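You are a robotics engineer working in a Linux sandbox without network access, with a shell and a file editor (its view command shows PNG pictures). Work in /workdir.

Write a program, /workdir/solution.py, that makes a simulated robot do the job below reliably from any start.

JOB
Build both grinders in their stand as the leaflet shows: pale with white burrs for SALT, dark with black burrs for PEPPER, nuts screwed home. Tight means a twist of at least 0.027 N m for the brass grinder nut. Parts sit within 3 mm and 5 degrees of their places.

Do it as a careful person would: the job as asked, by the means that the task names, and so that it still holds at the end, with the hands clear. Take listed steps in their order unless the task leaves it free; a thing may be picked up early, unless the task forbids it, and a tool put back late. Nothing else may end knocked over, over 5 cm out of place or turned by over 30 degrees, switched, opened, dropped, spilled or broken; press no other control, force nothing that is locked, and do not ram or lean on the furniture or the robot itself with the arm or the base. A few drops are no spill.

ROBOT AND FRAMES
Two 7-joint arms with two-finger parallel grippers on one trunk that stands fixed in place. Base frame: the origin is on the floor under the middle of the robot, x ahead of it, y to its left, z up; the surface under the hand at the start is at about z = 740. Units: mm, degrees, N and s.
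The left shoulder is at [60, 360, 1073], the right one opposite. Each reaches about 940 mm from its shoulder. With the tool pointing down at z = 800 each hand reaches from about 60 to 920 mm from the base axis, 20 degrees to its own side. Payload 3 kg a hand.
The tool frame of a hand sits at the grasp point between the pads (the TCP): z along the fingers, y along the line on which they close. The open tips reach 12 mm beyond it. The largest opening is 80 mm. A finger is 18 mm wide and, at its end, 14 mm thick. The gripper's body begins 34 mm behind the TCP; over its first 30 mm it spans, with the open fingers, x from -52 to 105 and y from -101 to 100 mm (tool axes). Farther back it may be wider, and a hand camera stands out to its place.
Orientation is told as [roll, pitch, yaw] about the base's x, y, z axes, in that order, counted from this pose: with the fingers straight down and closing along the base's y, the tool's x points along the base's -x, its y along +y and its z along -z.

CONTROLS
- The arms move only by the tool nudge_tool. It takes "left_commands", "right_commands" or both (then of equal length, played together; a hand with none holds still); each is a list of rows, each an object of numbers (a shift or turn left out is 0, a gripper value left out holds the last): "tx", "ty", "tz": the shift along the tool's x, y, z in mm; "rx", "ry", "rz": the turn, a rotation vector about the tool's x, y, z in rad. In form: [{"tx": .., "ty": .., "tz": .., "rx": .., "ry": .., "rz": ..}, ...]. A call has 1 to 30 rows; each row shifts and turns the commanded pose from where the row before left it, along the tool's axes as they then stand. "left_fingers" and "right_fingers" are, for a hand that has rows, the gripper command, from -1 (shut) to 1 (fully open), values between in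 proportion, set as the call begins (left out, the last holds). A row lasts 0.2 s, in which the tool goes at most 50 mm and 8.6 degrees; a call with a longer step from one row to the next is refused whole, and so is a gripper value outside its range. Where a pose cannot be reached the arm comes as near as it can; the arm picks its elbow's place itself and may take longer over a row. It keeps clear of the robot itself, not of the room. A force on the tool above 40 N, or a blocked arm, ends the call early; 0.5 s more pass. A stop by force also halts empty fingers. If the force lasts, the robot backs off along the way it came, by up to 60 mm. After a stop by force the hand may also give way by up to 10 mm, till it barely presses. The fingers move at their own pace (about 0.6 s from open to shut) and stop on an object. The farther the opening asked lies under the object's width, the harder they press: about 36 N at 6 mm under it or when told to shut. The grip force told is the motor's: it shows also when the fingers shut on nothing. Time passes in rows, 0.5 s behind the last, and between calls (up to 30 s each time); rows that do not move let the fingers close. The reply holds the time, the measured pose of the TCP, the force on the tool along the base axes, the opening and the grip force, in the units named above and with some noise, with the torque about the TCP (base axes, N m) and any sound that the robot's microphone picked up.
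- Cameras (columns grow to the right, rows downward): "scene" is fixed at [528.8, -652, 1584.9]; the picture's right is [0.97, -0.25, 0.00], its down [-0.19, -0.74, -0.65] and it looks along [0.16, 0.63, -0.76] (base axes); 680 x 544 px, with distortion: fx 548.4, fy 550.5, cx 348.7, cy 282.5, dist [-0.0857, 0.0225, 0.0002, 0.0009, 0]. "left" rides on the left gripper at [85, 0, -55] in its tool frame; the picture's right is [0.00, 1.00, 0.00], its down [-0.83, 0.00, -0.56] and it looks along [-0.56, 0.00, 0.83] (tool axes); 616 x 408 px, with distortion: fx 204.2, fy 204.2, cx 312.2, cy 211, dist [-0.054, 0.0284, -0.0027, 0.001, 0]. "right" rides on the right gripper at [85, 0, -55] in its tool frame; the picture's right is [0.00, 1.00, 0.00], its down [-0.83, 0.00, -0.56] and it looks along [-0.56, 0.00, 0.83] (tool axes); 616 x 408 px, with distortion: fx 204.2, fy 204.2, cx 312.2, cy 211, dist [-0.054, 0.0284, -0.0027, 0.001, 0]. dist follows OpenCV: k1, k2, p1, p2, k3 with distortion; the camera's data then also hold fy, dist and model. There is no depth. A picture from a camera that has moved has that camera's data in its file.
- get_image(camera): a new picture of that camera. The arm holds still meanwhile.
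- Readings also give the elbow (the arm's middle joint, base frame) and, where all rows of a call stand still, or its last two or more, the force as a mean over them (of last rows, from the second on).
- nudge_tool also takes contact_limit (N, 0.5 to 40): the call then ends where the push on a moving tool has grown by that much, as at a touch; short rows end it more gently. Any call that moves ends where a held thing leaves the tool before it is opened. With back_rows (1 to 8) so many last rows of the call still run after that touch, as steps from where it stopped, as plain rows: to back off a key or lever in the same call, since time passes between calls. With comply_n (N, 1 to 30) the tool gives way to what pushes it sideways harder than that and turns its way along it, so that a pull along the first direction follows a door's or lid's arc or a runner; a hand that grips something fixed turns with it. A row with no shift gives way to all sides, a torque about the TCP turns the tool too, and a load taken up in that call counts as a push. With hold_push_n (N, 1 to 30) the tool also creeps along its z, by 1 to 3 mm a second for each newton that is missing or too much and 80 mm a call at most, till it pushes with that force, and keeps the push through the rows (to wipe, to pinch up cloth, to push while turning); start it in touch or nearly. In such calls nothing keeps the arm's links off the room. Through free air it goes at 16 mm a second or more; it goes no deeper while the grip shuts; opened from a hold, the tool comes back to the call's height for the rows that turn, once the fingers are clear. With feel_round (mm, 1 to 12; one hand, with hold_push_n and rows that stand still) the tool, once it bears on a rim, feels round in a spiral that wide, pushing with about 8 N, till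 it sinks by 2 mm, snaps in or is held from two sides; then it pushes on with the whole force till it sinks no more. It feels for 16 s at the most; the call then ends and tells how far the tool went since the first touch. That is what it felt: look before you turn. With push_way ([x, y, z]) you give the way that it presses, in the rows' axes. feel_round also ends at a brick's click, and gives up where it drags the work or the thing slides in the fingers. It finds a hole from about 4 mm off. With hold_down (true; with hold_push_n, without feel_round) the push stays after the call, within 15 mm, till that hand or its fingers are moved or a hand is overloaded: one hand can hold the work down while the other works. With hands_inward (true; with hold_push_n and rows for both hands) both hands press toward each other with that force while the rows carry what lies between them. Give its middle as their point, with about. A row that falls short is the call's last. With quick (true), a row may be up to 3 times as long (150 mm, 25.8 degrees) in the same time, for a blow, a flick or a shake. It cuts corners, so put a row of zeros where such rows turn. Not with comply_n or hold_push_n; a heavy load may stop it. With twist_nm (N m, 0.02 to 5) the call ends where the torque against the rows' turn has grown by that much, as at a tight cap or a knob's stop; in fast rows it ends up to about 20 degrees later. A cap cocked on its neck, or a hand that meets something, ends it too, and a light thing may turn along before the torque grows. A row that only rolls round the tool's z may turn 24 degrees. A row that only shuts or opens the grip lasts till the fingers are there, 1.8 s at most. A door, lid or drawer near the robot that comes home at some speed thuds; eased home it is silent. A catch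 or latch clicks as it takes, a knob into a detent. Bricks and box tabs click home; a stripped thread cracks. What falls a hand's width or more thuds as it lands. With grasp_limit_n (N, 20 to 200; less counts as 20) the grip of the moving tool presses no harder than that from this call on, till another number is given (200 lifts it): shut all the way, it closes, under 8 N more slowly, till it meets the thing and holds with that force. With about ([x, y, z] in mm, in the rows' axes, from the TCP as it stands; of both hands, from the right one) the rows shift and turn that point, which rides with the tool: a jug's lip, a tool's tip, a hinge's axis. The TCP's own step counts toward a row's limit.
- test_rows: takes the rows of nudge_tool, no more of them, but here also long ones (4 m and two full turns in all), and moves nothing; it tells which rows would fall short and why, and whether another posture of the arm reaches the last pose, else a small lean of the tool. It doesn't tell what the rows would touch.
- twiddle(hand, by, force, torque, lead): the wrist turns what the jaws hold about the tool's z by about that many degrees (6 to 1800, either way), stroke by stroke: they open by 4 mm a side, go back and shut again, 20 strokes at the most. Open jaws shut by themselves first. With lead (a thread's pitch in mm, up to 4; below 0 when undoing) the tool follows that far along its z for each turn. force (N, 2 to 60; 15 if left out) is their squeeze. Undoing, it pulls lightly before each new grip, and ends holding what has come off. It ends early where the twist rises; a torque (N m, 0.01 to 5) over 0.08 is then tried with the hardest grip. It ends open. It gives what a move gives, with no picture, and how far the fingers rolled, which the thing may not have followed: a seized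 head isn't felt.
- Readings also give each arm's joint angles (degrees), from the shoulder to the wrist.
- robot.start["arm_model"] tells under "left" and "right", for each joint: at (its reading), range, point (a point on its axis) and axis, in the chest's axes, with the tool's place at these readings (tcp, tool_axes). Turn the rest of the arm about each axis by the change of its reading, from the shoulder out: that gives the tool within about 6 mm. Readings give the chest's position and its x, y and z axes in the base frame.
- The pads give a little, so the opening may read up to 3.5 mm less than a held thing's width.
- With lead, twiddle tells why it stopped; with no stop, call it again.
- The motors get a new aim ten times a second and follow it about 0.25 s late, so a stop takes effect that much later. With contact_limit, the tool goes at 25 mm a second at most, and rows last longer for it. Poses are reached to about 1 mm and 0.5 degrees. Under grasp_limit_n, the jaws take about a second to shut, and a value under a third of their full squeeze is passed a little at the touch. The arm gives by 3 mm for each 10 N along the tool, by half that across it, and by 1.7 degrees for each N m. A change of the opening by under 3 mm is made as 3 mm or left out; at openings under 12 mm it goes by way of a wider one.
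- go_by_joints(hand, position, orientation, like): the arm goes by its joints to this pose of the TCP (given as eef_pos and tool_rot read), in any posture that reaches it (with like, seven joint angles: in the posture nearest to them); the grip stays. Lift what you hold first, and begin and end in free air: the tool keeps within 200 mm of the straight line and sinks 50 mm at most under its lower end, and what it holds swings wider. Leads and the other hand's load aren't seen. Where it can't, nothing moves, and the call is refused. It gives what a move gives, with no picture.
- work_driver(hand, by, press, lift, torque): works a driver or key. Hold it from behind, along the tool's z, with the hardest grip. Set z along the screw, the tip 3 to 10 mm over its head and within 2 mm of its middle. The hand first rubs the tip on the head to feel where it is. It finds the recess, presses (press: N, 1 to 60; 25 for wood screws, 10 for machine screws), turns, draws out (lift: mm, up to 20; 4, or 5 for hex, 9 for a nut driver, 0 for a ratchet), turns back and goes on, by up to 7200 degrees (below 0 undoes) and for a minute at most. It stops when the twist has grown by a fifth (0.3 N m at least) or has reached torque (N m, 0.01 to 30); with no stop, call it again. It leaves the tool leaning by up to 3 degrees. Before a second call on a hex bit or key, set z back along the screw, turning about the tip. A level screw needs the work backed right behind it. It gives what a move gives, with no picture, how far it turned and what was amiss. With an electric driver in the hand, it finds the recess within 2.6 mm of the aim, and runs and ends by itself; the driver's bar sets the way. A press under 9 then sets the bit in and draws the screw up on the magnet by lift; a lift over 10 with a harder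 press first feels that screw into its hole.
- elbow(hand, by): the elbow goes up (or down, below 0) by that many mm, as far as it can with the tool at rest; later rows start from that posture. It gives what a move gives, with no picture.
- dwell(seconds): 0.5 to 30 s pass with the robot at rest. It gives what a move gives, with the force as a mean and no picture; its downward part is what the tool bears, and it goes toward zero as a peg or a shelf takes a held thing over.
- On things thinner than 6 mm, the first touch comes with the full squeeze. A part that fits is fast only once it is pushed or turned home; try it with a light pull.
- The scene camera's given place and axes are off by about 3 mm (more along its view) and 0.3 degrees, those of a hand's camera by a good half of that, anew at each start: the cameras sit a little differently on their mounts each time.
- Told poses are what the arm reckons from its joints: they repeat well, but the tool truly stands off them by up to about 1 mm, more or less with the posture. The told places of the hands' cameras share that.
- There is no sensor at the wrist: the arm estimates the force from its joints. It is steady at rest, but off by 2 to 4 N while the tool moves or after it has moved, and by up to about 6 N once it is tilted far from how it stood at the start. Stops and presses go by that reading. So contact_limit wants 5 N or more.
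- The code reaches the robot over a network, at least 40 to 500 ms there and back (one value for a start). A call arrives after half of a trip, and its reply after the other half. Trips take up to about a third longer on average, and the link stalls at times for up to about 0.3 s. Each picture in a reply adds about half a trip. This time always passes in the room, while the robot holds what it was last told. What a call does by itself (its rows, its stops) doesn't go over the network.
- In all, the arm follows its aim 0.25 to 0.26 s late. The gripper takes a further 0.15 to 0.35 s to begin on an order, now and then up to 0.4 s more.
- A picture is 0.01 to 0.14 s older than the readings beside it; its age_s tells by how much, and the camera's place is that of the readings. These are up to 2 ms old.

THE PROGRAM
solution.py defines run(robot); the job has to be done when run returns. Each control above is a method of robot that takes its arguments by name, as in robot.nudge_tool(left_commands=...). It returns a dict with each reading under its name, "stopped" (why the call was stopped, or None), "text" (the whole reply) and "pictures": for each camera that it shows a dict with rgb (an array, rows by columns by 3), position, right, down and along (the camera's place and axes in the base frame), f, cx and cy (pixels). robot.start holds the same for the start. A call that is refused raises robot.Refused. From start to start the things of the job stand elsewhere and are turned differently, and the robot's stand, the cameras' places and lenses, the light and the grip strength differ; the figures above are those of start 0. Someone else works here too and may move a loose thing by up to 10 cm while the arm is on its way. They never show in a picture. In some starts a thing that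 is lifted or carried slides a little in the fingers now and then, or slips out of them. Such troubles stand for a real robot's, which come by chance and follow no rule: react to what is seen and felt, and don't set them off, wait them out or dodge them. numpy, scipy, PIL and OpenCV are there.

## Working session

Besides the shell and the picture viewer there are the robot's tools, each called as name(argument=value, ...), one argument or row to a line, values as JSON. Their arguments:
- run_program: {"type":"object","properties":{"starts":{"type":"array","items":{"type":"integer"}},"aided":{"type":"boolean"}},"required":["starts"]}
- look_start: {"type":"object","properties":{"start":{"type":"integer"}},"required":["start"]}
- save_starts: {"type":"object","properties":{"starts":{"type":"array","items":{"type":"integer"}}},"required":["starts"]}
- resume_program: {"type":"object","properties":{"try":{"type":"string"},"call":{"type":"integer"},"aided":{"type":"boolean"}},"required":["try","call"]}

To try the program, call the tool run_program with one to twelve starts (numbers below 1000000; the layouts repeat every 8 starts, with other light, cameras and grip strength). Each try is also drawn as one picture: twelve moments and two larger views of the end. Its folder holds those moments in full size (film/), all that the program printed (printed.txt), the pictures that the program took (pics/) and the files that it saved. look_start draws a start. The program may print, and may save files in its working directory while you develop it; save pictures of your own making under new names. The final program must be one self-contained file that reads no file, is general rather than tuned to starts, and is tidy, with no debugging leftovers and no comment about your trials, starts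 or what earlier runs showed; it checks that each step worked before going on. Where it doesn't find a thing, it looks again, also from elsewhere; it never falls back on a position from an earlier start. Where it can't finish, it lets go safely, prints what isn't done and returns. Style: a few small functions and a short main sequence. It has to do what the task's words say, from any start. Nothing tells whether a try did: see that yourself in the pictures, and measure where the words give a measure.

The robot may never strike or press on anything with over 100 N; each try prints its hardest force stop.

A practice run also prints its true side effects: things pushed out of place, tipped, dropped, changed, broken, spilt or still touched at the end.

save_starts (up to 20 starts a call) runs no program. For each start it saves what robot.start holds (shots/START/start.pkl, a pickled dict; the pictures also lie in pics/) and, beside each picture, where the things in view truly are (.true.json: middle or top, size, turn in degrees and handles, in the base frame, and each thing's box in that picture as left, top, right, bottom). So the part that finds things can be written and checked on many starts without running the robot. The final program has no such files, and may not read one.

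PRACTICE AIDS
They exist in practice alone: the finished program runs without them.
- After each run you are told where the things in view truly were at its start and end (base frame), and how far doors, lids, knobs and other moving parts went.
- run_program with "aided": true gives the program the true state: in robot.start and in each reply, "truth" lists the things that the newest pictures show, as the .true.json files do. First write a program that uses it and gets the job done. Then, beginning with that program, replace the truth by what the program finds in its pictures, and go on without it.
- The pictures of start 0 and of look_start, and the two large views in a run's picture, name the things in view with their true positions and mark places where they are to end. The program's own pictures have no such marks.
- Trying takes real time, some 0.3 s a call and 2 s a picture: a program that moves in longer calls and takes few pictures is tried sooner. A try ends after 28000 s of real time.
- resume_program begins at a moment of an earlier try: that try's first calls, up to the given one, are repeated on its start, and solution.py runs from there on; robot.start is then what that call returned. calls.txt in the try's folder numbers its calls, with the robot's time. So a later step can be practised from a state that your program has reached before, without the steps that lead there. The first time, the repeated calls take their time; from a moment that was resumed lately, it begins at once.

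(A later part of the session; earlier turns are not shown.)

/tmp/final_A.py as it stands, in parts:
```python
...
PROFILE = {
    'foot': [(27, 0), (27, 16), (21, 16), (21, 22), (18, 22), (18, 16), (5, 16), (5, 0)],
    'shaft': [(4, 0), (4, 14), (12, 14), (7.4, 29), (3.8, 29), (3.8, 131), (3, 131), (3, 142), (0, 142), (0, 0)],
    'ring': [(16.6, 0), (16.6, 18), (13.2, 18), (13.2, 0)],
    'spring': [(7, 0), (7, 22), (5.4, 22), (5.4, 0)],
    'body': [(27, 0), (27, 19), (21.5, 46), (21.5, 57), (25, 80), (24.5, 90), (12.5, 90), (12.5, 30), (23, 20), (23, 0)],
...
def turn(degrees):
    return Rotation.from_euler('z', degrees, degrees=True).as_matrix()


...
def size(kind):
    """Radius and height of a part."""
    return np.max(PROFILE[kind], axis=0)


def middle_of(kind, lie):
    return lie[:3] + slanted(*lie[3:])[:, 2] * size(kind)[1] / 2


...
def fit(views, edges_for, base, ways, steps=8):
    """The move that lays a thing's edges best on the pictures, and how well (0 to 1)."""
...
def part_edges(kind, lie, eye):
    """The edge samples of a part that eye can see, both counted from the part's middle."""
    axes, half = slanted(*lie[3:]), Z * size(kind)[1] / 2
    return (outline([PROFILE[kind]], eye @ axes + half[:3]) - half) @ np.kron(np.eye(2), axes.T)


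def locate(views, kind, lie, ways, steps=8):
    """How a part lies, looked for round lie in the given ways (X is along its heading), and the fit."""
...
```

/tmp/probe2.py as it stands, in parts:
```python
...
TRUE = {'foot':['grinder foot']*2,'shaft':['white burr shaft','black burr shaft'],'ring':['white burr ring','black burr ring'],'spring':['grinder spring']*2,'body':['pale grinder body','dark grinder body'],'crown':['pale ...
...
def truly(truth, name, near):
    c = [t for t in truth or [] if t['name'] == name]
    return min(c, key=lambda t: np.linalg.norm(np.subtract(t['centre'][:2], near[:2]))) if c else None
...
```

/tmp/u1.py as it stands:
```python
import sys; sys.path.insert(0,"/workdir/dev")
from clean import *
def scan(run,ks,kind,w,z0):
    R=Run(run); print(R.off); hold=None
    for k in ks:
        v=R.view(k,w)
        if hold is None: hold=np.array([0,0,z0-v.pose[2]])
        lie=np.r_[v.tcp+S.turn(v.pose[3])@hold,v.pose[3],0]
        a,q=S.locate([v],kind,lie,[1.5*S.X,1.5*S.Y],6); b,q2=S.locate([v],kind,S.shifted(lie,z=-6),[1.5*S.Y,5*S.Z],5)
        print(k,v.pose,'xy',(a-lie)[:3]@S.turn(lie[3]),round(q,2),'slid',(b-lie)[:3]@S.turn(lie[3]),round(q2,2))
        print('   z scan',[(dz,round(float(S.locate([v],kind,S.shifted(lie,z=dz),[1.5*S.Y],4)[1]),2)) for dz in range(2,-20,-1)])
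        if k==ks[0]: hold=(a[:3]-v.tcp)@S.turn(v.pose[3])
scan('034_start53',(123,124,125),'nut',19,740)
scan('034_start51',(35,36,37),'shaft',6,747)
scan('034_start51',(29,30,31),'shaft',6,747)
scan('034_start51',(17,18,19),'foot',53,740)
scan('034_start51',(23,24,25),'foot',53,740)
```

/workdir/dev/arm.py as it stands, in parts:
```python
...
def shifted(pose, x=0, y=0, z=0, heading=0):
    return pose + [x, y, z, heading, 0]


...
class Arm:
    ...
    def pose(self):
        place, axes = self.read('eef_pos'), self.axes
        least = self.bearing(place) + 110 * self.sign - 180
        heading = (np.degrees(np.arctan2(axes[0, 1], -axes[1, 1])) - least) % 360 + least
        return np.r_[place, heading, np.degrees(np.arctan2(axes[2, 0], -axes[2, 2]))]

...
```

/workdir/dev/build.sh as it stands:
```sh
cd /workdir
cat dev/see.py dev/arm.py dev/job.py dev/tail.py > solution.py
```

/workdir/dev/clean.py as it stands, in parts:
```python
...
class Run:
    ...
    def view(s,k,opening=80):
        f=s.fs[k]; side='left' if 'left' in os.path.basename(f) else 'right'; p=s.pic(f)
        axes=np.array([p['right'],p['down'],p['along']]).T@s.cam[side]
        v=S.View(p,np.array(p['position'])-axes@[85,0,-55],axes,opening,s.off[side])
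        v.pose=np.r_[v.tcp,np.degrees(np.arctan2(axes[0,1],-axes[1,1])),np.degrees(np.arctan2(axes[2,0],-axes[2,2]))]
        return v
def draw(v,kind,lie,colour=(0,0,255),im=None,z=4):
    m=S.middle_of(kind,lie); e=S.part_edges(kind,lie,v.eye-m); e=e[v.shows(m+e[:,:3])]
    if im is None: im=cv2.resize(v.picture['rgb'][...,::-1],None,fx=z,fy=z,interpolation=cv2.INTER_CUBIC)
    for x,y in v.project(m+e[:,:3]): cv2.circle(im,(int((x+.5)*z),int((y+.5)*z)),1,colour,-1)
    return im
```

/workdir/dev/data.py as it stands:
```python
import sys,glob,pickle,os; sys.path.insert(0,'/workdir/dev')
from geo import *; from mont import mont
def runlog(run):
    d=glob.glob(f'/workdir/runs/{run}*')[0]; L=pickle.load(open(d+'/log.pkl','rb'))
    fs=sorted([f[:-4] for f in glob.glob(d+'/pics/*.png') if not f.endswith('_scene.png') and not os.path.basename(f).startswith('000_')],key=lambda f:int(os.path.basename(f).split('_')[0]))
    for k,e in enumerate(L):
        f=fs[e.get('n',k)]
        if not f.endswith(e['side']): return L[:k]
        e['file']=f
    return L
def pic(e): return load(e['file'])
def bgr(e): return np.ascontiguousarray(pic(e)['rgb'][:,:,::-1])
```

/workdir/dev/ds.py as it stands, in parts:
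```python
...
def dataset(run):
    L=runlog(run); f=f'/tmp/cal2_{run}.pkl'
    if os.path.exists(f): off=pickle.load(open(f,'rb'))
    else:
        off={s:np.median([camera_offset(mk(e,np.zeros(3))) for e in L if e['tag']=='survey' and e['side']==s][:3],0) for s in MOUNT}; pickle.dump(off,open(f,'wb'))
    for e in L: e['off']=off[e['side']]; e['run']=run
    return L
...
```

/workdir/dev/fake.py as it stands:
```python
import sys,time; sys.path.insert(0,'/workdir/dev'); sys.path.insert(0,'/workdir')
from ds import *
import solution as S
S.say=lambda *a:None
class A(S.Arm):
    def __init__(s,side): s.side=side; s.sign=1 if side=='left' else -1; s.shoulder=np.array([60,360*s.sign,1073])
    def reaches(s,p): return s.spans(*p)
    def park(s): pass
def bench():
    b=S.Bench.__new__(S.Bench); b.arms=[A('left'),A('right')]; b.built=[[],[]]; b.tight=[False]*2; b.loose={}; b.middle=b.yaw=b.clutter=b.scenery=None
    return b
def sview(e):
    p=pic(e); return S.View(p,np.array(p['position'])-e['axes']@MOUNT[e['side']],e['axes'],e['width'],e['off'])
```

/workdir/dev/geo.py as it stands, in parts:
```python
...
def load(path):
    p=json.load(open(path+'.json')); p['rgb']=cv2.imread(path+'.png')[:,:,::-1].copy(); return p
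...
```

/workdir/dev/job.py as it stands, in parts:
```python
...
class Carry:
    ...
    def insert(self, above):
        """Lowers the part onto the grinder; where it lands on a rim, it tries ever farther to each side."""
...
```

```bash
cd /workdir && cat dev/ds.py; grep -h "SLID" runs/0{2[5-9],3[0-2]}_*/dev.txt | head -60; echo; grep -h "watch" runs/0{2[5-9],3[0-2]}_*/dev.txt | grep OFF | head -40; python /tmp/u1.py
```

```text
import sys; sys.path.insert(0,'/workdir/dev')
from data import *
from see import *
import functools
np.set_printoptions(precision=2,suppress=True,linewidth=200)
NAMES={'foot':['grinder foot']*2,'shaft':['white burr shaft','black burr shaft'],'ring':['white burr ring','black burr ring'],'spring':['grinder spring']*2,'body':['pale grinder body','dark grinder body'],'crown':['pale grinder crown','dark grinder crown'],'nut':['brass grinder nut']*2}
RUNS=['018']+['019_start%d'%k for k in range(1,7)]
MOUNT={'left':np.array([84.4,.5,-55.5]),'right':np.array([84.8,.15,-55.0])}
def mk(e,off):
    p=pic(e); return View(p,np.array(p['position'])-e['axes']@MOUNT[e['side']],e['axes'],e['width'],off)
@functools.cache
def dataset(run):
    L=runlog(run); f=f'/tmp/cal2_{run}.pkl'
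    if os.path.exists(f): off=pickle.load(open(f,'rb'))
    else:
        off={s:np.median([camera_offset(mk(e,np.zeros(3))) for e in L if e['tag']=='survey' and e['side']==s][:3],0) for s in MOUNT}; pickle.dump(off,open(f,'wb'))
    for e in L: e['off']=off[e['side']]; e['run']=run
    return L
def view(e): return mk(e,e['off'])
def true_base(e,kind=None,i=None,near=None):
    kind=kind or e['kind']; i=e['i'] if i is None else i; near=e['pose'][:2] if near is None else near
    c=[t for t in e['truth'] if t['name']==NAMES[kind][i]]
    if not c: return None
    t=min(c,key=lambda t:np.linalg.norm(t['centre'][:2]-near))
    return np.r_[t['centre'][:2],t['foot_top_z'][0]]
def overlay(v,P,c=None,half=(90,110),s=2):
    P=P[v.shows(P)]; uv=v.project(P)
    if c is None: c=np.int32(uv.mean(0)) if len(uv) else np.array([312,260])
    im=cv2.warpAffine(gam(v.picture['rgb'],.7),np.float32([[s,0,s*(half[0]-c[0])],[0,s,s*(half[1]-c[1])]]),(2*s*half[0],2*s*half[1]),flags=cv2.INTER_CUBIC)
    for q in (uv-c+half)*s: cv2.circle(im,tuple(np.int32(q.round())),0,(0,255,0),-1)
    return im
XY=np.eye(6)[:2]; XYZ=np.eye(6)[:3]
SURV=['021_start%d'%k for k in range(16,28)]
423    target q 0.26 w 0.0 slid [  0.3   1.5 -13.9] q 0.36 !! SLID err [-147.9 -306.9  188.8] tilt 92 !! OFF
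305    target q 0.27 w 0.0 slid [ -2.   -0.5 -10. ] q 0.38 !! SLID err [ 37.6 160.4 187.6] tilt 0 !! OFF
385    target q 0.24 w 0.0 slid [ -2.1  -1.9 -14.2] q 0.32 !! SLID err [ -98.5 -359.5  181.1] tilt 92 !! OFF
292    entry q 0.47 w 12.8 slid [ -7.8  -1.6 -10.5] q 0.54 !! SLID err [-0.8  0.1 -0.1] t0
531    target q 0.49 w 51.6 slid [1.9 0.9 1.7] q 0.58 !! SLID err [-1.3 -0.2 -0.1] t0
316    target q 0.31 w 32.3 slid [-1.   1.  -4.4] q 0.42 !! SLID err [ 1.1 -0.8  4.9] t2 !! OFF
960    target q 0.50 w 50.5 slid [ 1.  -0.4  1.5] q 0.59 !! SLID err [0.4 1.  0.3] t0
505    target q 0.48 w 32.6 slid [-1.4 -0.9 -2.5] q 0.52 !! SLID err [1.1 1.1 2.9] t0
455    entry q 0.48 w 5.1 tilt -3.0 slid [ 4.7  2.8 -1.7] q 0.52 !! SLID err [-2.3 -1.4 -1.6] t0
1096    target q 0.52 w 50.8 slid [ 0.6 -0.2  0.5] q 0.58 !! SLID err [-0.7  1.6  0.3] t0

{'left': array([ 0.48,  1.11, -1.94]), 'right': array([-0.19,  0.96,  0.32])}
123 [ 697.92 -257.58  757.64    9.19   15.11] xy [0.68 0.05 0.  ] 0.48 slid [ 0.    0.05 -0.74] 0.45
   z scan [(2, 0.22), (1, 0.27), (0, 0.41), (-1, 0.46), (-2, 0.41), (-3, 0.33), (-4, 0.28), (-5, 0.24), (-6, 0.21), (-7, 0.21), (-8, 0.21), (-9, 0.23), (-10, 0.25), (-11, 0.26), (-12, 0.25), (-13, 0.21), (-14, 0.22), (-15, 0.21), (-16, 0.21), (-17, 0.21), (-18, 0.2), (-19, 0.18)]
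124 [700.78 -82.72 943.63  23.37  14.78] xy [1.88 0.18 0.  ] 0.51 slid [-0.    0.02 -2.85] 0.5
   z scan [(2, 0.24), (1, 0.24), (0, 0.28), (-1, 0.34), (-2, 0.47), (-3, 0.51), (-4, 0.45), (-5, 0.35), (-6, 0.3), (-7, 0.25), (-8, 0.22), (-9, 0.21), (-10, 0.23), (-11, 0.28), (-12, 0.32), (-13, 0.31), (-14, 0.28), (-15, 0.23), (-16, 0.19), (-17, 0.16), (-18, 0.16), (-19, 0.15)]
125 [767.77 -56.6  926.72  23.36  14.79] xy [ 1.86 -0.48  0.  ] 0.46 slid [-0.    0.05 -3.19] 0.47
   z scan [(2, 0.22), (1, 0.24), (0, 0.28), (-1, 0.33), (-2, 0.43), (-3, 0.49), (-4, 0.43), (-5, 0.35), (-6, 0.32), (-7, 0.26), (-8, 0.24), (-9, 0.23), (-10, 0.23), (-11, 0.24), (-12, 0.27), (-13, 0.27), (-14, 0.24), (-15, 0.22), (-16, 0.2), (-17, 0.19), (-18, 0.19), (-19, 0.2)]
{'left': array([-3.  ,  1.  ,  1.44]), 'right': array([-1.46,  0.32,  1.25])}
35 [ 902.24 -170.36  865.54   12.55   24.78] xy [1.22 0.07 0.  ] 0.43 slid [ 0.    0.16 -1.9 ] 0.42
   z scan [(2, 0.38), (1, 0.38), (0, 0.39), (-1, 0.43), (-2, 0.45), (-3, 0.42), (-4, 0.4), (-5, 0.39), (-6, 0.36), (-7, 0.34), (-8, 0.33), (-9, 0.32), (-10, 0.31), (-11, 0.31), (-12, 0.3), (-13, 0.29), (-14, 0.29), (-15, 0.27), (-16, 0.26), (-17, 0.25), (-18, 0.25), (-19, 0.25)]
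36 [ 702.88  -93.83 1033.05   33.83   25.09] xy [1.8  0.35 0.  ] 0.47 slid [ 0.    0.5  -9.91] 0.52
   z scan [(2, 0.37), (1, 0.39), (0, 0.41), (-1, 0.42), (-2, 0.44), (-3, 0.46), (-4, 0.47), (-5, 0.48), (-6, 0.49), (-7, 0.49), (-8, 0.5), (-9, 0.51), (-10, 0.52), (-11, 0.51), (-12, 0.49), (-13, 0.49), (-14, 0.48), (-15, 0.46), (-16, 0.43), (-17, 0.42), (-18, 0.39), (-19, 0.39)]
37 [765.18 -51.87 905.8   33.37  25.03] xy [1.04 0.28 0.  ] 0.45 slid [ 0.    0.14 -2.9 ] 0.47
   z scan [(2, 0.4), (1, 0.42), (0, 0.43), (-1, 0.45), (-2, 0.46), (-3, 0.47), (-4, 0.46), (-5, 0.46), (-6, 0.46), (-7, 0.44), (-8, 0.45), (-9, 0.45), (-10, 0.46), (-11, 0.45), (-12, 0.43), (-13, 0.43), (-14, 0.42), (-15, 0.41), (-16, 0.38), (-17, 0.37), (-18, 0.36), (-19, 0.35)]
{'left': array([-3.  ,  1.  ,  1.44]), 'right': array([-1.46,  0.32,  1.25])}
29 [ 897.88 -241.08  866.49    8.28   24.84] xy [ 0.88 -0.01  0.  ] 0.5 slid [ 0.    0.03 -1.36] 0.5
   z scan [(2, 0.46), (1, 0.47), (0, 0.48), (-1, 0.5), (-2, 0.5), (-3, 0.47), (-4, 0.45), (-5, 0.44), (-6, 0.43), (-7, 0.42), (-8, 0.41), (-9, 0.4), (-10, 0.39), (-11, 0.37), (-12, 0.36), (-13, 0.35), (-14, 0.34), (-15, 0.33), (-16, 0.31), (-17, 0.31), (-18, 0.31), (-19, 0.3)]
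30 [ 672.33    5.65 1034.4    30.74   24.61] xy [1.34 0.33 0.  ] 0.45 slid [ 0.    0.28 -8.62] 0.49
   z scan [(2, 0.36), (1, 0.38), (0, 0.4), (-1, 0.42), (-2, 0.44), (-3, 0.45), (-4, 0.46), (-5, 0.47), (-6, 0.46), (-7, 0.47), (-8, 0.49), (-9, 0.49), (-10, 0.48), (-11, 0.48), (-12, 0.49), (-13, 0.48), (-14, 0.45), (-15, 0.43), (-16, 0.42), (-17, 0.41), (-18, 0.39), (-19, 0.38)]
31 [736.5   44.98 908.96  30.73  25.08] xy [1.81 0.5  0.  ] 0.51 slid [-0.    0.09 -9.39] 0.58
   z scan [(2, 0.45), (1, 0.46), (0, 0.47), (-1, 0.49), (-2, 0.5), (-3, 0.49), (-4, 0.52), (-5, 0.53), (-6, 0.53), (-7, 0.54), (-8, 0.56), (-9, 0.58), (-10, 0.58), (-11, 0.57), (-12, 0.59), (-13, 0.58), (-14, 0.56), (-15, 0.55), (-16, 0.54), (-17, 0.52), (-18, 0.51), (-19, 0.49)]
{'left': array([-3.  ,  1.  ,  1.44]), 'right': array([-1.46,  0.32,  1.25])}
17 [623.5  140.79 763.48 -21.23  10.  ] xy [-0.77  0.32  0.  ] 0.44 slid [ 0.   -0.14 -0.94] 0.39
   z scan [(2, 0.39), (1, 0.45), (0, 0.42), (-1, 0.39), (-2, 0.37), (-3, 0.34), (-4, 0.33), (-5, 0.31), (-6, 0.3), (-7, 0.28), (-8, 0.27), (-9, 0.28), (-10, 0.29), (-11, 0.28), (-12, 0.27), (-13, 0.26), (-14, 0.24), (-15, 0.24), (-16, 0.23), (-17, 0.22), (-18, 0.21), (-19, 0.21)]
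18 [667.94  76.23 946.24 -24.95  10.1 ] xy [-0.21  0.07  0.  ] 0.47 slid [-0.    0.04  0.32] 0.48
   z scan [(2, 0.38), (1, 0.45), (0, 0.47), (-1, 0.41), (-2, 0.38), (-3, 0.35), (-4, 0.31), (-5, 0.31), (-6, 0.31), (-7, 0.28), (-8, 0.26), (-9, 0.25), (-10, 0.26), (-11, 0.26), (-12, 0.26), (-13, 0.26), (-14, 0.26), (-15, 0.26), (-16, 0.25), (-17, 0.22), (-18, 0.21), (-19, 0.19)]
19 [737.03  42.74 793.09 -24.95  10.07] xy [-0.02  0.05  0.  ] 0.47 slid [0.   0.05 0.22] 0.48
   z scan [(2, 0.38), (1, 0.46), (0, 0.47), (-1, 0.44), (-2, 0.41), (-3, 0.38), (-4, 0.36), (-5, 0.36), (-6, 0.36), (-7, 0.32), (-8, 0.3), (-9, 0.29), (-10, 0.3), (-11, 0.3), (-12, 0.29), (-13, 0.29), (-14, 0.29), (-15, 0.29), (-16, 0.27), (-17, 0.26), (-18, 0.25), (-19, 0.24)]
{'left': array([-3.  ,  1.  ,  1.44]), 'right': array([-1.46,  0.32,  1.25])}
23 [627.18 -89.25 762.68  25.42  10.15] xy [-0.17  0.17  0.  ] 0.51 slid [-0.    0.13  0.24] 0.51
   z scan [(2, 0.4), (1, 0.48), (0, 0.51), (-1, 0.44), (-2, 0.41), (-3, 0.38), (-4, 0.37), (-5, 0.37), (-6, 0.34), (-7, 0.31), (-8, 0.31), (-9, 0.32), (-10, 0.31), (-11, 0.3), (-12, 0.29), (-13, 0.28), (-14, 0.27), (-15, 0.27), (-16, 0.25), (-17, 0.23), (-18, 0.22), (-19, 0.23)]
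24 [704.1  -93.54 944.16  33.74   9.79] xy [-0.67  0.34  0.  ] 0.47 slid [-0.    0.41  0.5 ] 0.46
   z scan [(2, 0.4), (1, 0.46), (0, 0.46), (-1, 0.41), (-2, 0.38), (-3, 0.34), (-4, 0.32), (-5, 0.31), (-6, 0.3), (-7, 0.26), (-8, 0.25), (-9, 0.25), (-10, 0.26), (-11, 0.26), (-12, 0.25), (-13, 0.25), (-14, 0.25), (-15, 0.23), (-16, 0.21), (-17, 0.2), (-18, 0.19), (-19, 0.18)]
25 [767.26 -51.2  791.44  33.66  10.1 ] xy [-0.52  0.43  0.  ] 0.49 slid [0.   0.38 0.07] 0.49
   z scan [(2, 0.43), (1, 0.48), (0, 0.49), (-1, 0.43), (-2, 0.41), (-3, 0.39), (-4, 0.38), (-5, 0.38), (-6, 0.36), (-7, 0.32), (-8, 0.3), (-9, 0.29), (-10, 0.3), (-11, 0.3), (-12, 0.3), (-13, 0.31), (-14, 0.31), (-15, 0.3), (-16, 0.29), (-17, 0.27), (-18, 0.25), (-19, 0.24)]grep: runs/03[0-2]_*/dev.txt: No such file or directory
grep: runs/03[0-2]_*/dev.txt: No such file or directory
```

```bash
cd /workdir && sh dev/build.sh && cat > /tmp/v1.py <<'EOF'
import sys; sys.path.insert(0,"/workdir/dev")
from clean import *
R=Run('034_start51'); ims=[]
for ks in ((29,30,31),(35,36,37)):
    row=[];hold=None
    for k in ks:
        v=R.view(k,6)
        if hold is None: hold=np.array([0,0,747-v.pose[2]])
        lie=np.r_[v.tcp+S.turn(v.pose[3])@hold,v.pose[3],0]
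        if k==ks[0]:
            lie,q=S.locate([v],'shaft',lie,[1.5*S.X,1.5*S.Y],6); hold=(lie[:3]-v.tcp)@S.turn(v.pose[3])
        im=draw(v,'shaft',lie,z=3); row.append(im[150*3:408*3,250*3:380*3])
    ims+=row
cv2.imwrite('/tmp/m.png',np.hstack(ims)[:, :])
EOF
python /tmp/v1.py
```

```text
(no output)
```

View /tmp/m.png

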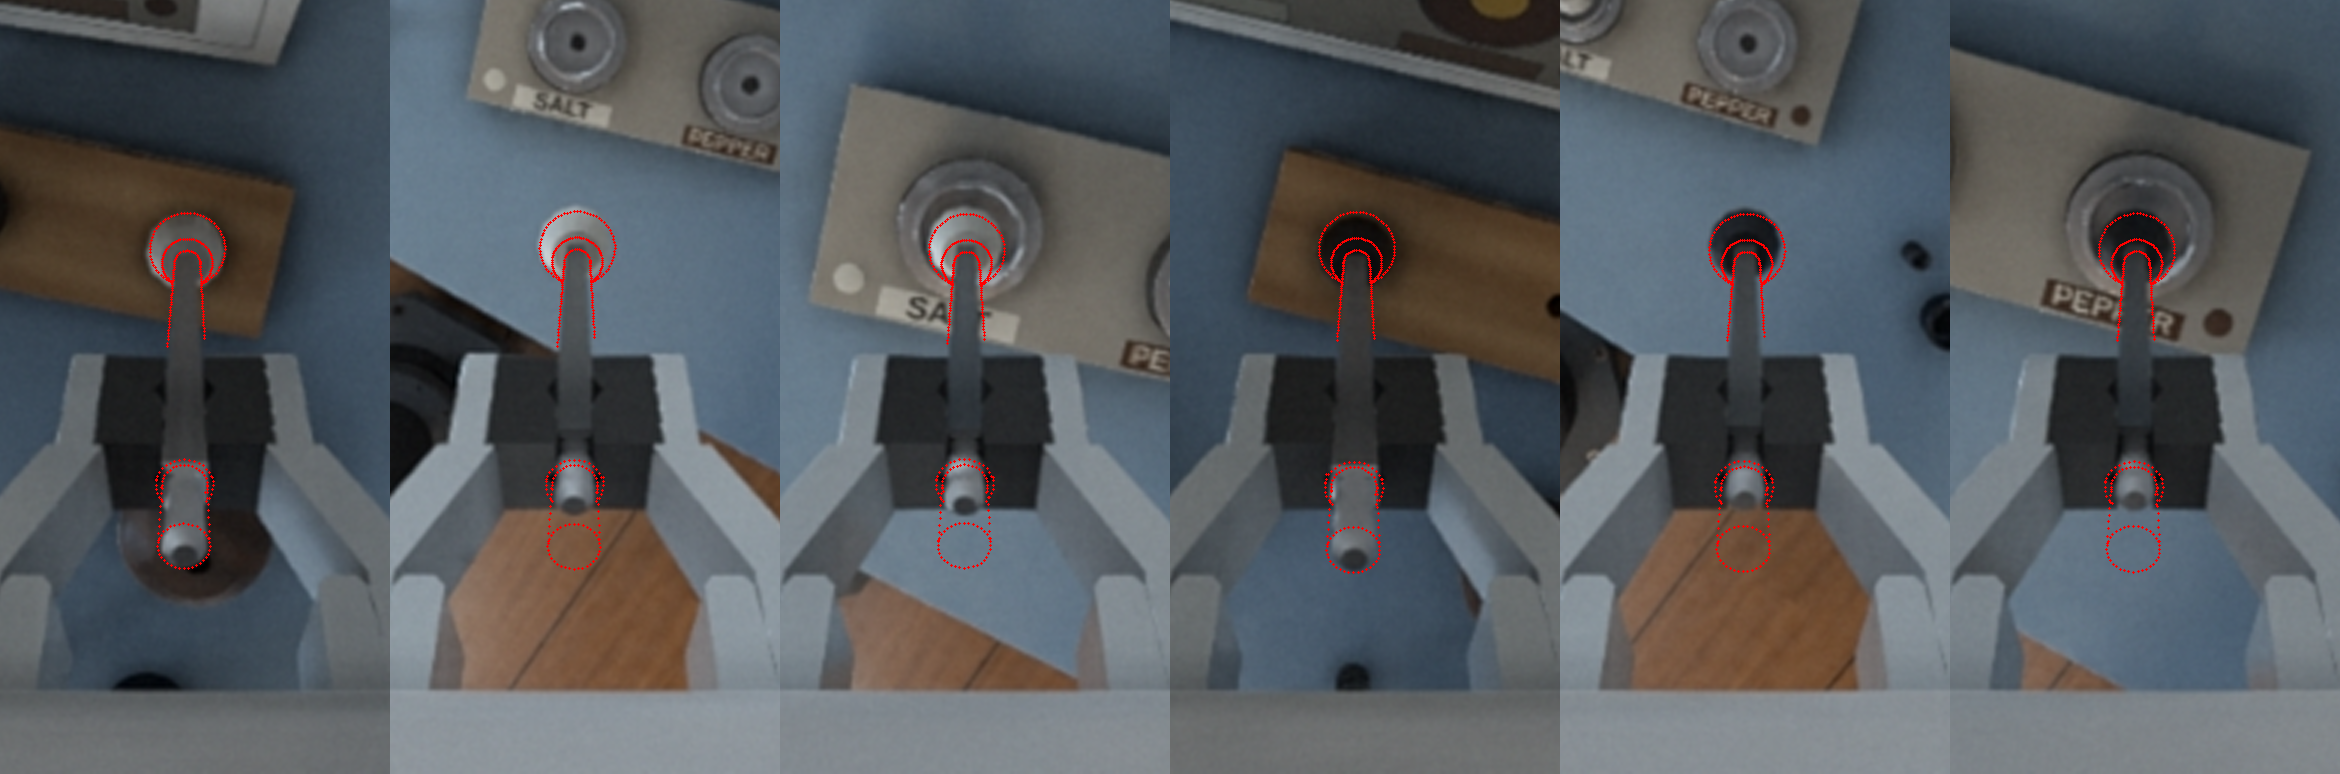

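```bash
cd /workdir && ls runs/030_start19 runs/031_start22 runs/032_start17; cat dev/data.py; cat > /tmp/v2.py <<'EOF'
import sys; sys.path.insert(0,'/workdir/dev')
from fake import *
import glob,pickle
runs=[os.path.basename(os.path.dirname(f)) for f in sorted(glob.glob('/workdir/runs/02[5-9]_*/log.pkl'))]
out=[]
for run in runs:
    L=dataset(run); first=None; prev=None
    for e in L:
        if e['tag']=='low': first=None
        if e['tag']!='watch': continue
        kind=e['kind']; v=sview(e); pose=np.r_[v.tcp,e['pose'][3:]]
        t=S.truly(e['truth'],S.TRUE[kind][e['i']],S.middle_of(kind,e['lie']))
        if t is None: continue
        true=(t['centre']-v.tcp)@S.turn(pose[3])
        if first is None: first=true; n=0
        else: n+=1
        out.append((run,kind,n,true-first,t['tilt'],e['n']))
pickle.dump(out,open('/tmp/v2.pkl','wb'))
for kind in S.PARTS:
    d=np.array([o[3] for o in out if o[1]==kind and o[2]>0 and o[4]<10])
    if not len(d): continue
    ok=np.abs(d).max(1)<15
    print(kind,len(d),'mean',d[ok].mean(0),'std',d[ok].std(0))
    for o in out:
        if o[1]==kind and o[2]>0 and np.abs(o[3]).max()>1.4: print('    ',o)
EOF
python /tmp/v2.py
```

```text
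runs/030_start19:
calls.txt
film
film.png
printed.txt
solution.py

runs/031_start22:
calls.txt
film
film.png
printed.txt
solution.py

runs/032_start17:
calls.txt
film
film.png
printed.txt
solution.py
import sys,glob,pickle,os; sys.path.insert(0,'/workdir/dev')
from geo import *; from mont import mont
def runlog(run):
    d=glob.glob(f'/workdir/runs/{run}*')[0]; L=pickle.load(open(d+'/log.pkl','rb'))
    fs=sorted([f[:-4] for f in glob.glob(d+'/pics/*.png') if not f.endswith('_scene.png') and not os.path.basename(f).startswith('000_')],key=lambda f:int(os.path.basename(f).split('_')[0]))
    for k,e in enumerate(L):
        f=fs[e.get('n',k)]
        if not f.endswith(e['side']): return L[:k]
        e['file']=f
    return L
def pic(e): return load(e['file'])
def bgr(e): return np.ascontiguousarray(pic(e)['rgb'][:,:,::-1])
```

```bash
cd /workdir && ls runs/02*/log.pkl | wc -l; python - <<'EOF'
import pickle,glob,collections
for f in sorted(glob.glob('/workdir/runs/0[12]*/log.pkl'))[-45:]:
    L=pickle.load(open(f,'rb')); print(f.split('/')[3],dict(collections.Counter(e['tag'] for e in L)))
EOF
```

```text
52
021_start23 {'survey': 12}
021_start24 {'survey': 12}
021_start25 {'survey': 12}
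021_start26 {'survey': 12}
021_start27 {'survey': 12}
025_start10 {'survey': 48, 'hover': 9, 'low': 9, 'gripped': 9, 'target': 9, 'entry': 8, 'check': 8}
025_start11 {'survey': 36, 'hover': 16, 'low': 16, 'gripped': 15, 'target': 15, 'entry': 14, 'check': 14, 'nutaxis': 2, 'nut': 2, 'turn': 8, 'done': 2}
025_start12 {'survey': 60, 'hover': 15, 'low': 15, 'gripped': 14, 'target': 14, 'entry': 14, 'check': 13, 'nutaxis': 1, 'nut': 1, 'turn': 8, 'done': 1}
025_start13 {'survey': 12, 'hover': 14, 'low': 14, 'gripped': 14, 'target': 14, 'entry': 14, 'check': 14, 'nutaxis': 2, 'nut': 2, 'turn': 8, 'done': 2}
025_start14 {'survey': 24, 'hover': 15, 'low': 15, 'gripped': 15, 'target': 14, 'entry': 14, 'check': 14, 'nutaxis': 2, 'nut': 2, 'turn': 12, 'done': 2}
025_start15 {'survey': 108, 'hover': 10, 'low': 10, 'gripped': 10, 'target': 5, 'entry': 4, 'check': 2}
025_start8 {'survey': 48, 'hover': 9, 'low': 9, 'gripped': 9, 'target': 9, 'entry': 8, 'check': 8}
025_start9 {'survey': 12, 'hover': 14, 'low': 14, 'gripped': 14, 'target': 14, 'entry': 14, 'check': 14, 'nutaxis': 2, 'nut': 1, 'turn': 4, 'done': 1}
026_start16 {'survey': 12, 'drop': 14, 'survey2': 12, 'close': 52}
026_start17 {'survey': 12, 'drop': 14, 'survey2': 12, 'close': 51}
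026_start18 {'survey': 12, 'drop': 14, 'survey2': 12, 'close': 48}
026_start19 {'survey': 12, 'drop': 14, 'survey2': 12, 'close': 43}
026_start20 {'survey': 12, 'drop': 13, 'survey2': 12, 'close': 46}
026_start21 {'survey': 12, 'drop': 13, 'survey2': 12, 'close': 48}
026_start22 {'survey': 12, 'drop': 13, 'survey2': 12, 'close': 46}
026_start23 {'survey': 12, 'drop': 14, 'survey2': 12, 'close': 40}
027_start10 {'survey': 48, 'hover': 14, 'low': 14, 'gripped': 14, 'target': 14, 'entry': 14, 'check': 14, 'nutaxis': 4, 'close': 22, 'nut': 1, 'turn': 4, 'done': 1}
027_start11 {'survey': 48, 'hover': 15, 'low': 33, 'gripped': 14, 'target': 13, 'entry': 13, 'check': 13, 'close': 44, 'nutaxis': 1, 'nut': 1, 'turn': 4, 'done': 1}
027_start12 {'survey': 24, 'hover': 13, 'low': 13, 'gripped': 13, 'target': 13, 'entry': 13, 'check': 13, 'nutaxis': 1, 'close': 2}
027_start13 {'survey': 12, 'hover': 14, 'low': 14, 'gripped': 14, 'target': 14, 'entry': 14, 'check': 14, 'nutaxis': 2, 'nut': 2, 'turn': 8, 'done': 2}
027_start14 {'survey': 60, 'hover': 14, 'low': 20, 'gripped': 14, 'target': 13, 'entry': 13, 'check': 13, 'close': 18, 'nutaxis': 1}
027_start15 {'survey': 24, 'hover': 13, 'low': 13, 'gripped': 13, 'target': 13, 'entry': 13, 'check': 13, 'nutaxis': 1, 'close': 2}
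027_start8 {'survey': 12, 'hover': 14, 'low': 14, 'gripped': 14, 'target': 14, 'entry': 14, 'check': 14, 'nutaxis': 2, 'nut': 2, 'turn': 8, 'done': 2}
027_start9 {'survey': 24, 'hover': 15, 'low': 15, 'close': 4, 'gripped': 14, 'target': 14, 'entry': 14, 'check': 14, 'nutaxis': 2, 'nut': 2, 'turn': 8, 'done': 2}
028_start16 {'survey': 60, 'hover': 4, 'low': 4, 'close': 8, 'gripped': 3, 'target': 2, 'entry': 2}
028_start17 {'survey': 72, 'hover': 5, 'low': 5, 'gripped': 5, 'close': 12, 'target': 2, 'entry': 2}
028_start18 {'survey': 60, 'hover': 8, 'low': 8, 'gripped': 8, 'close': 12, 'target': 5, 'entry': 5, 'check': 4}
028_start19 {'survey': 48, 'hover': 3, 'low': 3, 'gripped': 3, 'close': 4, 'target': 2, 'entry': 2}
028_start20 {'survey': 48, 'hover': 7, 'low': 7, 'gripped': 7, 'target': 5, 'entry': 5, 'check': 4, 'close': 8}
028_start21 {'survey': 36, 'hover': 2, 'low': 2, 'gripped': 2, 'target': 2, 'entry': 2}
028_start22 {'survey': 48, 'hover': 11, 'low': 11, 'gripped': 11, 'target': 8, 'entry': 8, 'check': 8, 'close': 8}
028_start23 {'survey': 72, 'hover': 12, 'low': 12, 'gripped': 11, 'target': 8, 'entry': 8, 'check': 8, 'close': 12}
029_start16 {'survey': 72, 'check': 13, 'hover': 15, 'low': 23, 'gripped': 15, 'target': 12, 'entry': 12, 'close': 30, 'nutaxis': 1, 'side': 1, 'nut': 1, 'turn': 4, 'done': 1}
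029_start17 {'survey': 144, 'check': 2, 'hover': 4, 'low': 22, 'gripped': 12, 'close': 44, 'target': 2, 'entry': 2}
029_start18 {'survey': 48, 'check': 8, 'hover': 10, 'low': 14, 'gripped': 10, 'target': 8, 'entry': 8, 'close': 16, 'nutaxis': 1, 'side': 1, 'nut': 1, 'turn': 4, 'done': 1}
029_start19 {'survey': 12}
029_start20 {'survey': 60, 'check': 15, 'hover': 17, 'low': 21, 'gripped': 18, 'target': 14, 'entry': 14, 'close': 20, 'nutaxis': 2, 'side': 2, 'nut': 2, 'turn': 12, 'done': 2}
029_start21 {'survey': 12}
029_start22 {'survey': 48, 'check': 13, 'hover': 14, 'low': 16, 'gripped': 15, 'target': 12, 'entry': 12, 'close': 12}
029_start23 {'survey': 60, 'check': 11, 'hover': 14, 'low': 29, 'gripped': 13, 'target': 10, 'entry': 10, 'close': 48, 'nutaxis': 1, 'side': 1, 'nut': 1, 'turn': 4, 'done': 1}
```

```bash
cd /workdir && cat > /tmp/v2.py <<'EOF'
import sys; sys.path.insert(0,'/workdir/dev')
from fake import *
import glob,pickle
runs=[os.path.basename(os.path.dirname(f)) for f in sorted(glob.glob('/workdir/runs/02[5789]_*/log.pkl'))]
out=[]
for run in runs:
    L=dataset(run); first=None
    for e in L:
        if e['tag']=='low': first=None
        if e['tag'] not in ('gripped','target','entry'): continue
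        kind=e['kind']; v=sview(e); pose=np.r_[v.tcp,e['pose'][3:]]
        t=S.truly(e['truth'],S.TRUE[kind][e['i']],v.tcp)
        if t is None: continue
        true=(t['centre']-v.tcp)@S.turn(pose[3])
        if e['tag']=='gripped': first=true; t0=t['tilt']; n=0
        elif first is None: continue
        else: n+=1
        if t0<3: out.append((run,kind,n,true-first,t['tilt'],e['n']))
for kind in S.PARTS:
    d=np.array([o[3] for o in out if o[1]==kind and o[2]>0 and o[4]<10])
    if not len(d): continue
    ok=np.abs(d).max(1)<2.5
    print(kind,len(d),'mean',d[ok].mean(0),'std',d[ok].std(0))
    for o in out:
        if o[1]==kind and o[2]>0 and np.abs(o[3]).max()>1.6: print('    ',o)
EOF
python /tmp/v2.py
```

```text
Traceback (most recent call last):
  File "/tmp/v2.py", line 18, in <module>
    if t0<3: out.append((run,kind,n,true-first,t['tilt'],e['n']))
                                                         ~^^^^^
KeyError: 'n'
```

```bash
cd /workdir && sed -i "s/e\['n'\]/os.path.basename(e['file'])/" /tmp/v2.py && python /tmp/v2.py
```

```text
foot 125 mean [ 0.1 -0.  -0. ] std [0.5 0.5 0.4]
     ('025_start15', 'foot', 1, array([ -88.4,   36.7, -181.2]), 0, '364_right')
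shaft 84 mean [ 0.1 -0.1 -0.5] std [0.5 0.5 0.4]
ring 91 mean [-0.1 -0.  -0. ] std [0.5 0.5 0.4]
     ('025_start11', 'ring', 1, array([-123. , -112.2, -187.7]), 0, '285_right')
     ('027_start11', 'ring', 1, array([-1. ,  0.5, -4.7]), 2, '276_left')
     ('027_start11', 'ring', 2, array([-0.5,  0.2, -4.1]), 3, '279_left')
     ('029_start16', 'ring', 1, array([-0.3,  0.8, -2.8]), 0, '330_right')
     ('029_start16', 'ring', 2, array([ 0.8,  0.6, -2. ]), 1, '333_right')
spring 84 mean [ 0.   0.  -0.1] std [0.5 0.5 0.5]
     ('027_start8', 'spring', 1, array([-0.1,  0.4, -2.1]), 2, '252_left')
     ('027_start8', 'spring', 2, array([-0.4,  1. , -3.5]), 1, '255_left')
body 68 mean [-0.1  0.1 -0. ] std [0.6 0.5 0.4]
     ('025_start10', 'body', 1, array([  32.4,  337.9, -194.6]), 92, '353_left')
     ('025_start8', 'body', 1, array([ 261.7,  267.7, -193.9]), 92, '319_left')
     ('027_start14', 'body', 1, array([-2.2, -0.1, -0.9]), 0, '330_left')
     ('027_start14', 'body', 2, array([ 0.4, -0.4, -1.7]), 1, '333_left')
     ('029_start16', 'body', 1, array([-1.7, -0.2, -0. ]), 1, '629_left')
crown 66 mean [ 0.2 -0.1 -0.4] std [0.5 0.4 0.5]
     ('027_start15', 'crown', 1, array([ 1.7, -0.4, -1.4]), 0, '373_left')
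     ('027_start15', 'crown', 2, array([ 1.7,  0. , -0.6]), 1, '376_left')
nut 54 mean [-0.   0.1 -0.4] std [0.5 0.5 0.4]
```

```bash
cd /workdir && cat > /tmp/v3.py <<'EOF'
import sys; sys.path.insert(0,'/workdir/dev')
from fake import *
import glob,pickle,functools
runs=[os.path.basename(os.path.dirname(f)) for f in sorted(glob.glob('/workdir/runs/02[5789]_*/log.pkl'))]
def rimloc(v,kind,lie,ways,steps):
    middle, headed = S.middle_of(kind, lie), np.kron(np.eye(2), S.turn(lie[3]))
    def ed(eye):
        e=S.part_edges(kind,lie,eye); return e[abs(e[:,5])<0.3]
    move,q=S.fit([v],ed,middle,ways@headed.T,steps)
    return lie+np.r_[move[:3],0,0],q
out=[]
for run in runs:
    L=dataset(run); hold=None
    for e in L:
        if e['tag']=='low': hold=None
        if e['tag'] not in ('gripped','target','entry'): continue
        kind=e['kind']; v=sview(e); pose=np.r_[v.tcp,e['pose'][3:]]; T=S.turn(pose[3])
        t=S.truly(e['truth'],S.TRUE[kind][e['i']],v.tcp)
        if t is None or t['tilt']>5: 
            if e['tag']=='gripped': hold=None
            continue
        true=(t['centre']-[0,0,S.size(kind)[1]/2]-v.tcp)@T
        if e['tag']=='gripped':
            lie=np.r_[v.tcp[:2]+(T@[true[0],0,0])[:2],740+7*(kind=='shaft'),pose[3],0]
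            if abs(lie[2]-v.tcp[2]-true[2])>3: hold=None; continue
            lie,q=S.locate([v],kind,lie,[1.5*S.X,1.5*S.Y],6); hold=(lie[:3]-v.tcp)@T; first=true; lean=pose[4]
            continue
        if hold is None or np.abs(true-first).max()>20 or abs(pose[4]-lean)>3: continue
        exp=np.r_[v.tcp+T@hold,pose[3],0]
        a,qa=S.locate([v],kind,exp,[1.5*S.X,1.5*S.Y],6)
        b,qb=S.locate([v],kind,S.shifted(exp,z=-6),[1.5*S.Y,8*S.Z],7)
        c,qc=rimloc(v,kind,S.shifted(exp,z=-6),[1.5*S.Y,8*S.Z],7)
        out.append(dict(run=run,kind=kind,tag=e['tag'],f=os.path.basename(e['file']),dt=true-first,e0=hold-true,ea=(a[:3]-v.tcp)@T-true,db=(b-exp)[:3]@T,dc=(c-exp)[:3]@T,qa=qa,qb=qb,qc=qc))
pickle.dump(out,open('/tmp/v3.pkl','wb'))
for kind in S.PARTS:
    o=[x for x in out if x['kind']==kind and x['dt'][2]>-1.6]
    A=lambda k:np.array([x[k] for x in o])
    print(kind,len(o),'first err',A('e0').mean(0),A('e0').std(0),'later xy err',A('ea').mean(0),A('ea').std(0))
    print('    slide all',np.quantile(A('db')[:,2],[0,.03,.5,.97,1]),'rims',np.quantile(A('dc')[:,2],[0,.03,.5,.97,1]),'qb min',A('qb').min().round(2),'qc min',A('qc').min().round(2))
    for x in out:
        if x['kind']==kind and (x['dt'][2]<=-1.6 or x['db'][2]<-2 or x['dc'][2]<-2): print('        ',x['run'],x['f'],x['tag'],'true',x['dt'][2].round(1),'all',x['db'][2].round(1),'rims',x['dc'][2].round(1),np.round([x['qa'],x['qb'],x['qc']],2))
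EOF
time python /tmp/v3.py
```

```text
Traceback (most recent call last):
  File "/tmp/v3.py", line 22, in <module>
    true=(t['centre']-[0,0,S.size(kind)[1]/2]-v.tcp)@T
          ~~~~~~~~~~~^~~~~~~~~~~~~~~~~~~~~~~~
TypeError: unsupported operand type(s) for -: 'list' and 'list'

real	0m0.395s
user	0m0.514s
sys	0m0.053s
```

```bash
cd /workdir && sed -i "s/true=(t\['centre'\]-/true=(np.array(t['centre'])-/" /tmp/v3.py && time python /tmp/v3.py
```

```text
foot 124 first err [-0.2  0.2  0. ] [0.5 0.6 0.4] later xy err [-0.5  0.3  0. ] [0.5 0.6 0.4]
    slide all [-1.5 -0.8  0.2  0.9  1. ] rims [-1.4 -0.7  0.2  0.8  1.1] qb min 0.41 qc min 0.41
shaft 84 first err [ 0.2  0.1 -0.4] [0.5 0.5 0.3] later xy err [ 0.3  0.2 -0.4] [0.5 0.5 0.3]
    slide all [-7.5 -6.2 -0.2  0.7  3.5] rims [-4.9 -1.7 -0.2  0.7  3.1] qb min 0.42 qc min 0.42
         025_start14 138_right target true -0.1 all -6.3 rims -0.4 [0.5 0.5 0.5]
         027_start10 122_right target true -0.4 all -6.2 rims -3.0 [0.5 0.5 0.5]
         027_start10 156_right target true -0.8 all -6.3 rims -1.9 [0.5 0.5 0.5]
         027_start12 156_right target true -0.5 all -7.5 rims -0.3 [0.5 0.5 0.5]
         027_start13 122_right target true -1.0 all -2.1 rims -1.5 [0.5 0.5 0.5]
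         027_start13 126_right entry true -0.7 all -4.8 rims -4.9 [0.5 0.5 0.5]
         027_start14 131_right target true 0.5 all -2.8 rims -0.3 [0.5 0.5 0.5]
         029_start18 252_right target true -0.8 all -2.4 rims 0.0 [0.5 0.5 0.5]
ring 86 first err [-0.6  0.3 -0. ] [0.4 0.6 0.3] later xy err [-0.6  0.1 -0. ] [0.5 0.6 0.3]
    slide all [-0.8 -0.6 -0.1  0.6  0.7] rims [-0.8 -0.6 -0.1  0.6  0.8] qb min 0.39 qc min 0.37
         027_start11 276_left target true -4.7 all -4.5 rims -4.5 [0.3 0.4 0.4]
         027_start11 279_left entry true -4.1 all -3.8 rims -3.8 [0.4 0.4 0.4]
         029_start16 330_right target true -2.8 all -2.6 rims -2.5 [0.5 0.5 0.5]
         029_start16 333_right entry true -2.0 all -2.6 rims -2.6 [0.5 0.5 0.5]
spring 82 first err [-0.3  0.1  0.1] [0.8 0.7 0.4] later xy err [-0.9  0.1  0.1] [0.7 0.6 0.4]
    slide all [-0.5 -0.3  0.6  2.3  2.6] rims [-0.5 -0.3  0.6  2.3  2.6] qb min 0.41 qc min 0.4
         027_start8 252_left target true -2.1 all -2.5 rims -1.7 [0.4 0.4 0.4]
         027_start8 255_left entry true -3.5 all -2.8 rims -3.0 [0.5 0.5 0.5]
body 67 first err [ 0.1  0.4 -0. ] [0.6 0.5 0.4] later xy err [-0.3  0.2 -0. ] [0.4 0.6 0.4]
    slide all [-1.6 -1.3 -0.   2.5  2.8] rims [-1.4 -1.   0.1  2.5  2.7] qb min 0.25 qc min 0.28
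         027_start14 333_left entry true -1.7 all -2.1 rims -2.1 [0.4 0.4 0.4]
crown 66 first err [-0.4 -0.   0.1] [0.5 0.5 0.4] later xy err [-0.5 -0.   0.1] [0.4 0.6 0.4]
    slide all [-1.5 -0.2  0.3  0.8  0.9] rims [-1.5 -0.2  0.2  0.8  0.9] qb min 0.45 qc min 0.45
nut 54 first err [-0.4  0.2 -0.1] [0.4 0.6 0.4] later xy err [-0.2  0.2 -0.1] [0.4 0.5 0.4]
    slide all [-0.8 -0.6 -0.2  0.2  0.2] rims [-0.7 -0.6 -0.2  0.2  0.2] qb min 0.37 qc min 0.38
real	0m26.593s
user	0m26.167s
sys	0m0.504s
```

```bash
cd /workdir && cat > /tmp/v4.py <<'EOF'
import sys; sys.path.insert(0,'/workdir/dev')
from fake import *
import clean
import glob,pickle,functools
runs=[os.path.basename(os.path.dirname(f)) for f in sorted(glob.glob('/workdir/runs/02[5789]_*/log.pkl'))]
def rimloc(v,kind,lie,ways,steps):
    middle, headed = S.middle_of(kind, lie), np.kron(np.eye(2), S.turn(lie[3]))
    def ed(eye):
        e=S.part_edges(kind,lie,eye); return e[abs(e[:,5])<0.3]
    move,q=S.fit([v],ed,middle,ways@headed.T,steps)
    return lie+np.r_[move[:3],0,0],q
trip=[]
for run in runs:
    L=dataset(run); cur=None
    for e in L:
        if e.get('kind')!='shaft' or e['tag'] not in ('gripped','target','entry'): continue
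        t=S.truly(e['truth'],S.TRUE['shaft'][e['i']],e['pose'])
        if t is None or t['tilt']>5: cur=None; continue
        v=sview(e); v.pose=np.r_[v.tcp,e['pose'][3:]]; v.true=(np.array(t['centre'])-[0,0,71]-v.tcp)@S.turn(v.pose[3])
        if e['tag']=='gripped': cur=[v]; trip.append(cur)
        elif cur: cur.append(v)
R=clean.Run('034_start51'); slid=[[R.view(k,6) for k in ks] for ks in ((29,30,31),(35,36,37))]
base=S.PROFILE['shaft'][:6]
for name,tip in (('old',[(3,131),(3,142),(0,142)]),('b',[(3,131),(3,141),(1.3,143),(0,143)]),('c',[(2.8,131),(2.8,140.5),(1.3,142.5),(0,142.5)]),('d',[(2.6,131),(2.6,141),(1.2,143),(0,143)]),('e',[(2.6,131),(2.6,142),(0,142)])):
    S.PROFILE['shaft']=base+tip+[(0,0)]
    def go(vs):
        v=vs[0]; lie=np.r_[v.tcp[:2],747,v.pose[3],0]; lie,q=S.locate([v],'shaft',lie,[1.5*S.X,1.5*S.Y],6); hold=(lie[:3]-v.tcp)@S.turn(v.pose[3]); o=[]
        for v in vs[1:]:
            exp=np.r_[v.tcp+S.turn(v.pose[3])@hold,v.pose[3],0]
            c,qc=rimloc(v,'shaft',S.shifted(exp,z=-7),[1.5*S.Y,7*S.Z],7); o.append((c[2]-exp[2],qc))
        return hold,q,o
    res=[go(vs) for vs in trip if len(vs)>1]
    e0=np.array([r[0]-vs[0].true for r,vs in zip(res,[t for t in trip if len(t)>1])]); d=np.array([x for r in res for x in r[2]])
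    print(name,'first',e0.mean(0),e0.std(0),'q',np.mean([r[1] for r in res]).round(3),'slides',np.sort(d[:,0])[:8],np.quantile(d[:,0],[.5,.97,1]),'q',d[:,1].mean().round(3))
    print('     51:',[np.round(go(vs)[2],2).tolist() for vs in slid])
EOF
time python /tmp/v4.py
```

```text
old first [ 0.31  0.08 -0.95] [0.38 0.57 0.21] q 0.463 slides [-4.75 -2.85 -1.91 -1.63 -0.85 -0.76 -0.63 -0.62] [-0.17  0.62  0.83] q 0.517
     51: [[[-8.71, 0.49], [-12.04, 0.58]], [[-10.15, 0.53], [-2.77, 0.46]]]
b first [-0.17  0.05 -0.95] [0.49 0.56 0.21] q 0.466 slides [-9.25 -2.76 -2.66 -2.34 -2.2  -2.13 -1.6  -1.6 ] [0.08 0.65 0.71] q 0.523
     51: [[[-11.86, 0.51], [-8.88, 0.58]], [[-10.35, 0.54], [-10.13, 0.49]]]
c first [-0.19  0.06 -0.95] [0.65 0.57 0.21] q 0.464 slides [-2.92 -2.84 -2.49 -2.47 -2.45 -2.38 -2.3  -2.28] [0.06 0.81 1.54] q 0.526
     51: [[[-12.11, 0.5], [-8.81, 0.57]], [[-9.88, 0.52], [-9.47, 0.48]]]
d first [-0.13  0.07 -0.95] [0.48 0.57 0.21] q 0.469 slides [-2.92 -2.76 -2.5  -2.45 -2.34 -2.28 -2.06 -1.94] [0.08 0.7  1.07] q 0.53
     51: [[[-9.0, 0.51], [-8.98, 0.57]], [[-10.12, 0.52], [-9.65, 0.47]]]
e first [ 0.16  0.08 -0.95] [0.39 0.58 0.21] q 0.461 slides [-3.29 -2.75 -2.72 -2.49 -2.38 -2.37 -2.2  -2.12] [0.   1.07 1.54] q 0.514
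     51: [[[-8.45, 0.49], [-8.57, 0.57]], [[-10.71, 0.52], [-3.62, 0.47]]]
real	0m8.770s
user	0m8.352s
sys	0m0.596s
```

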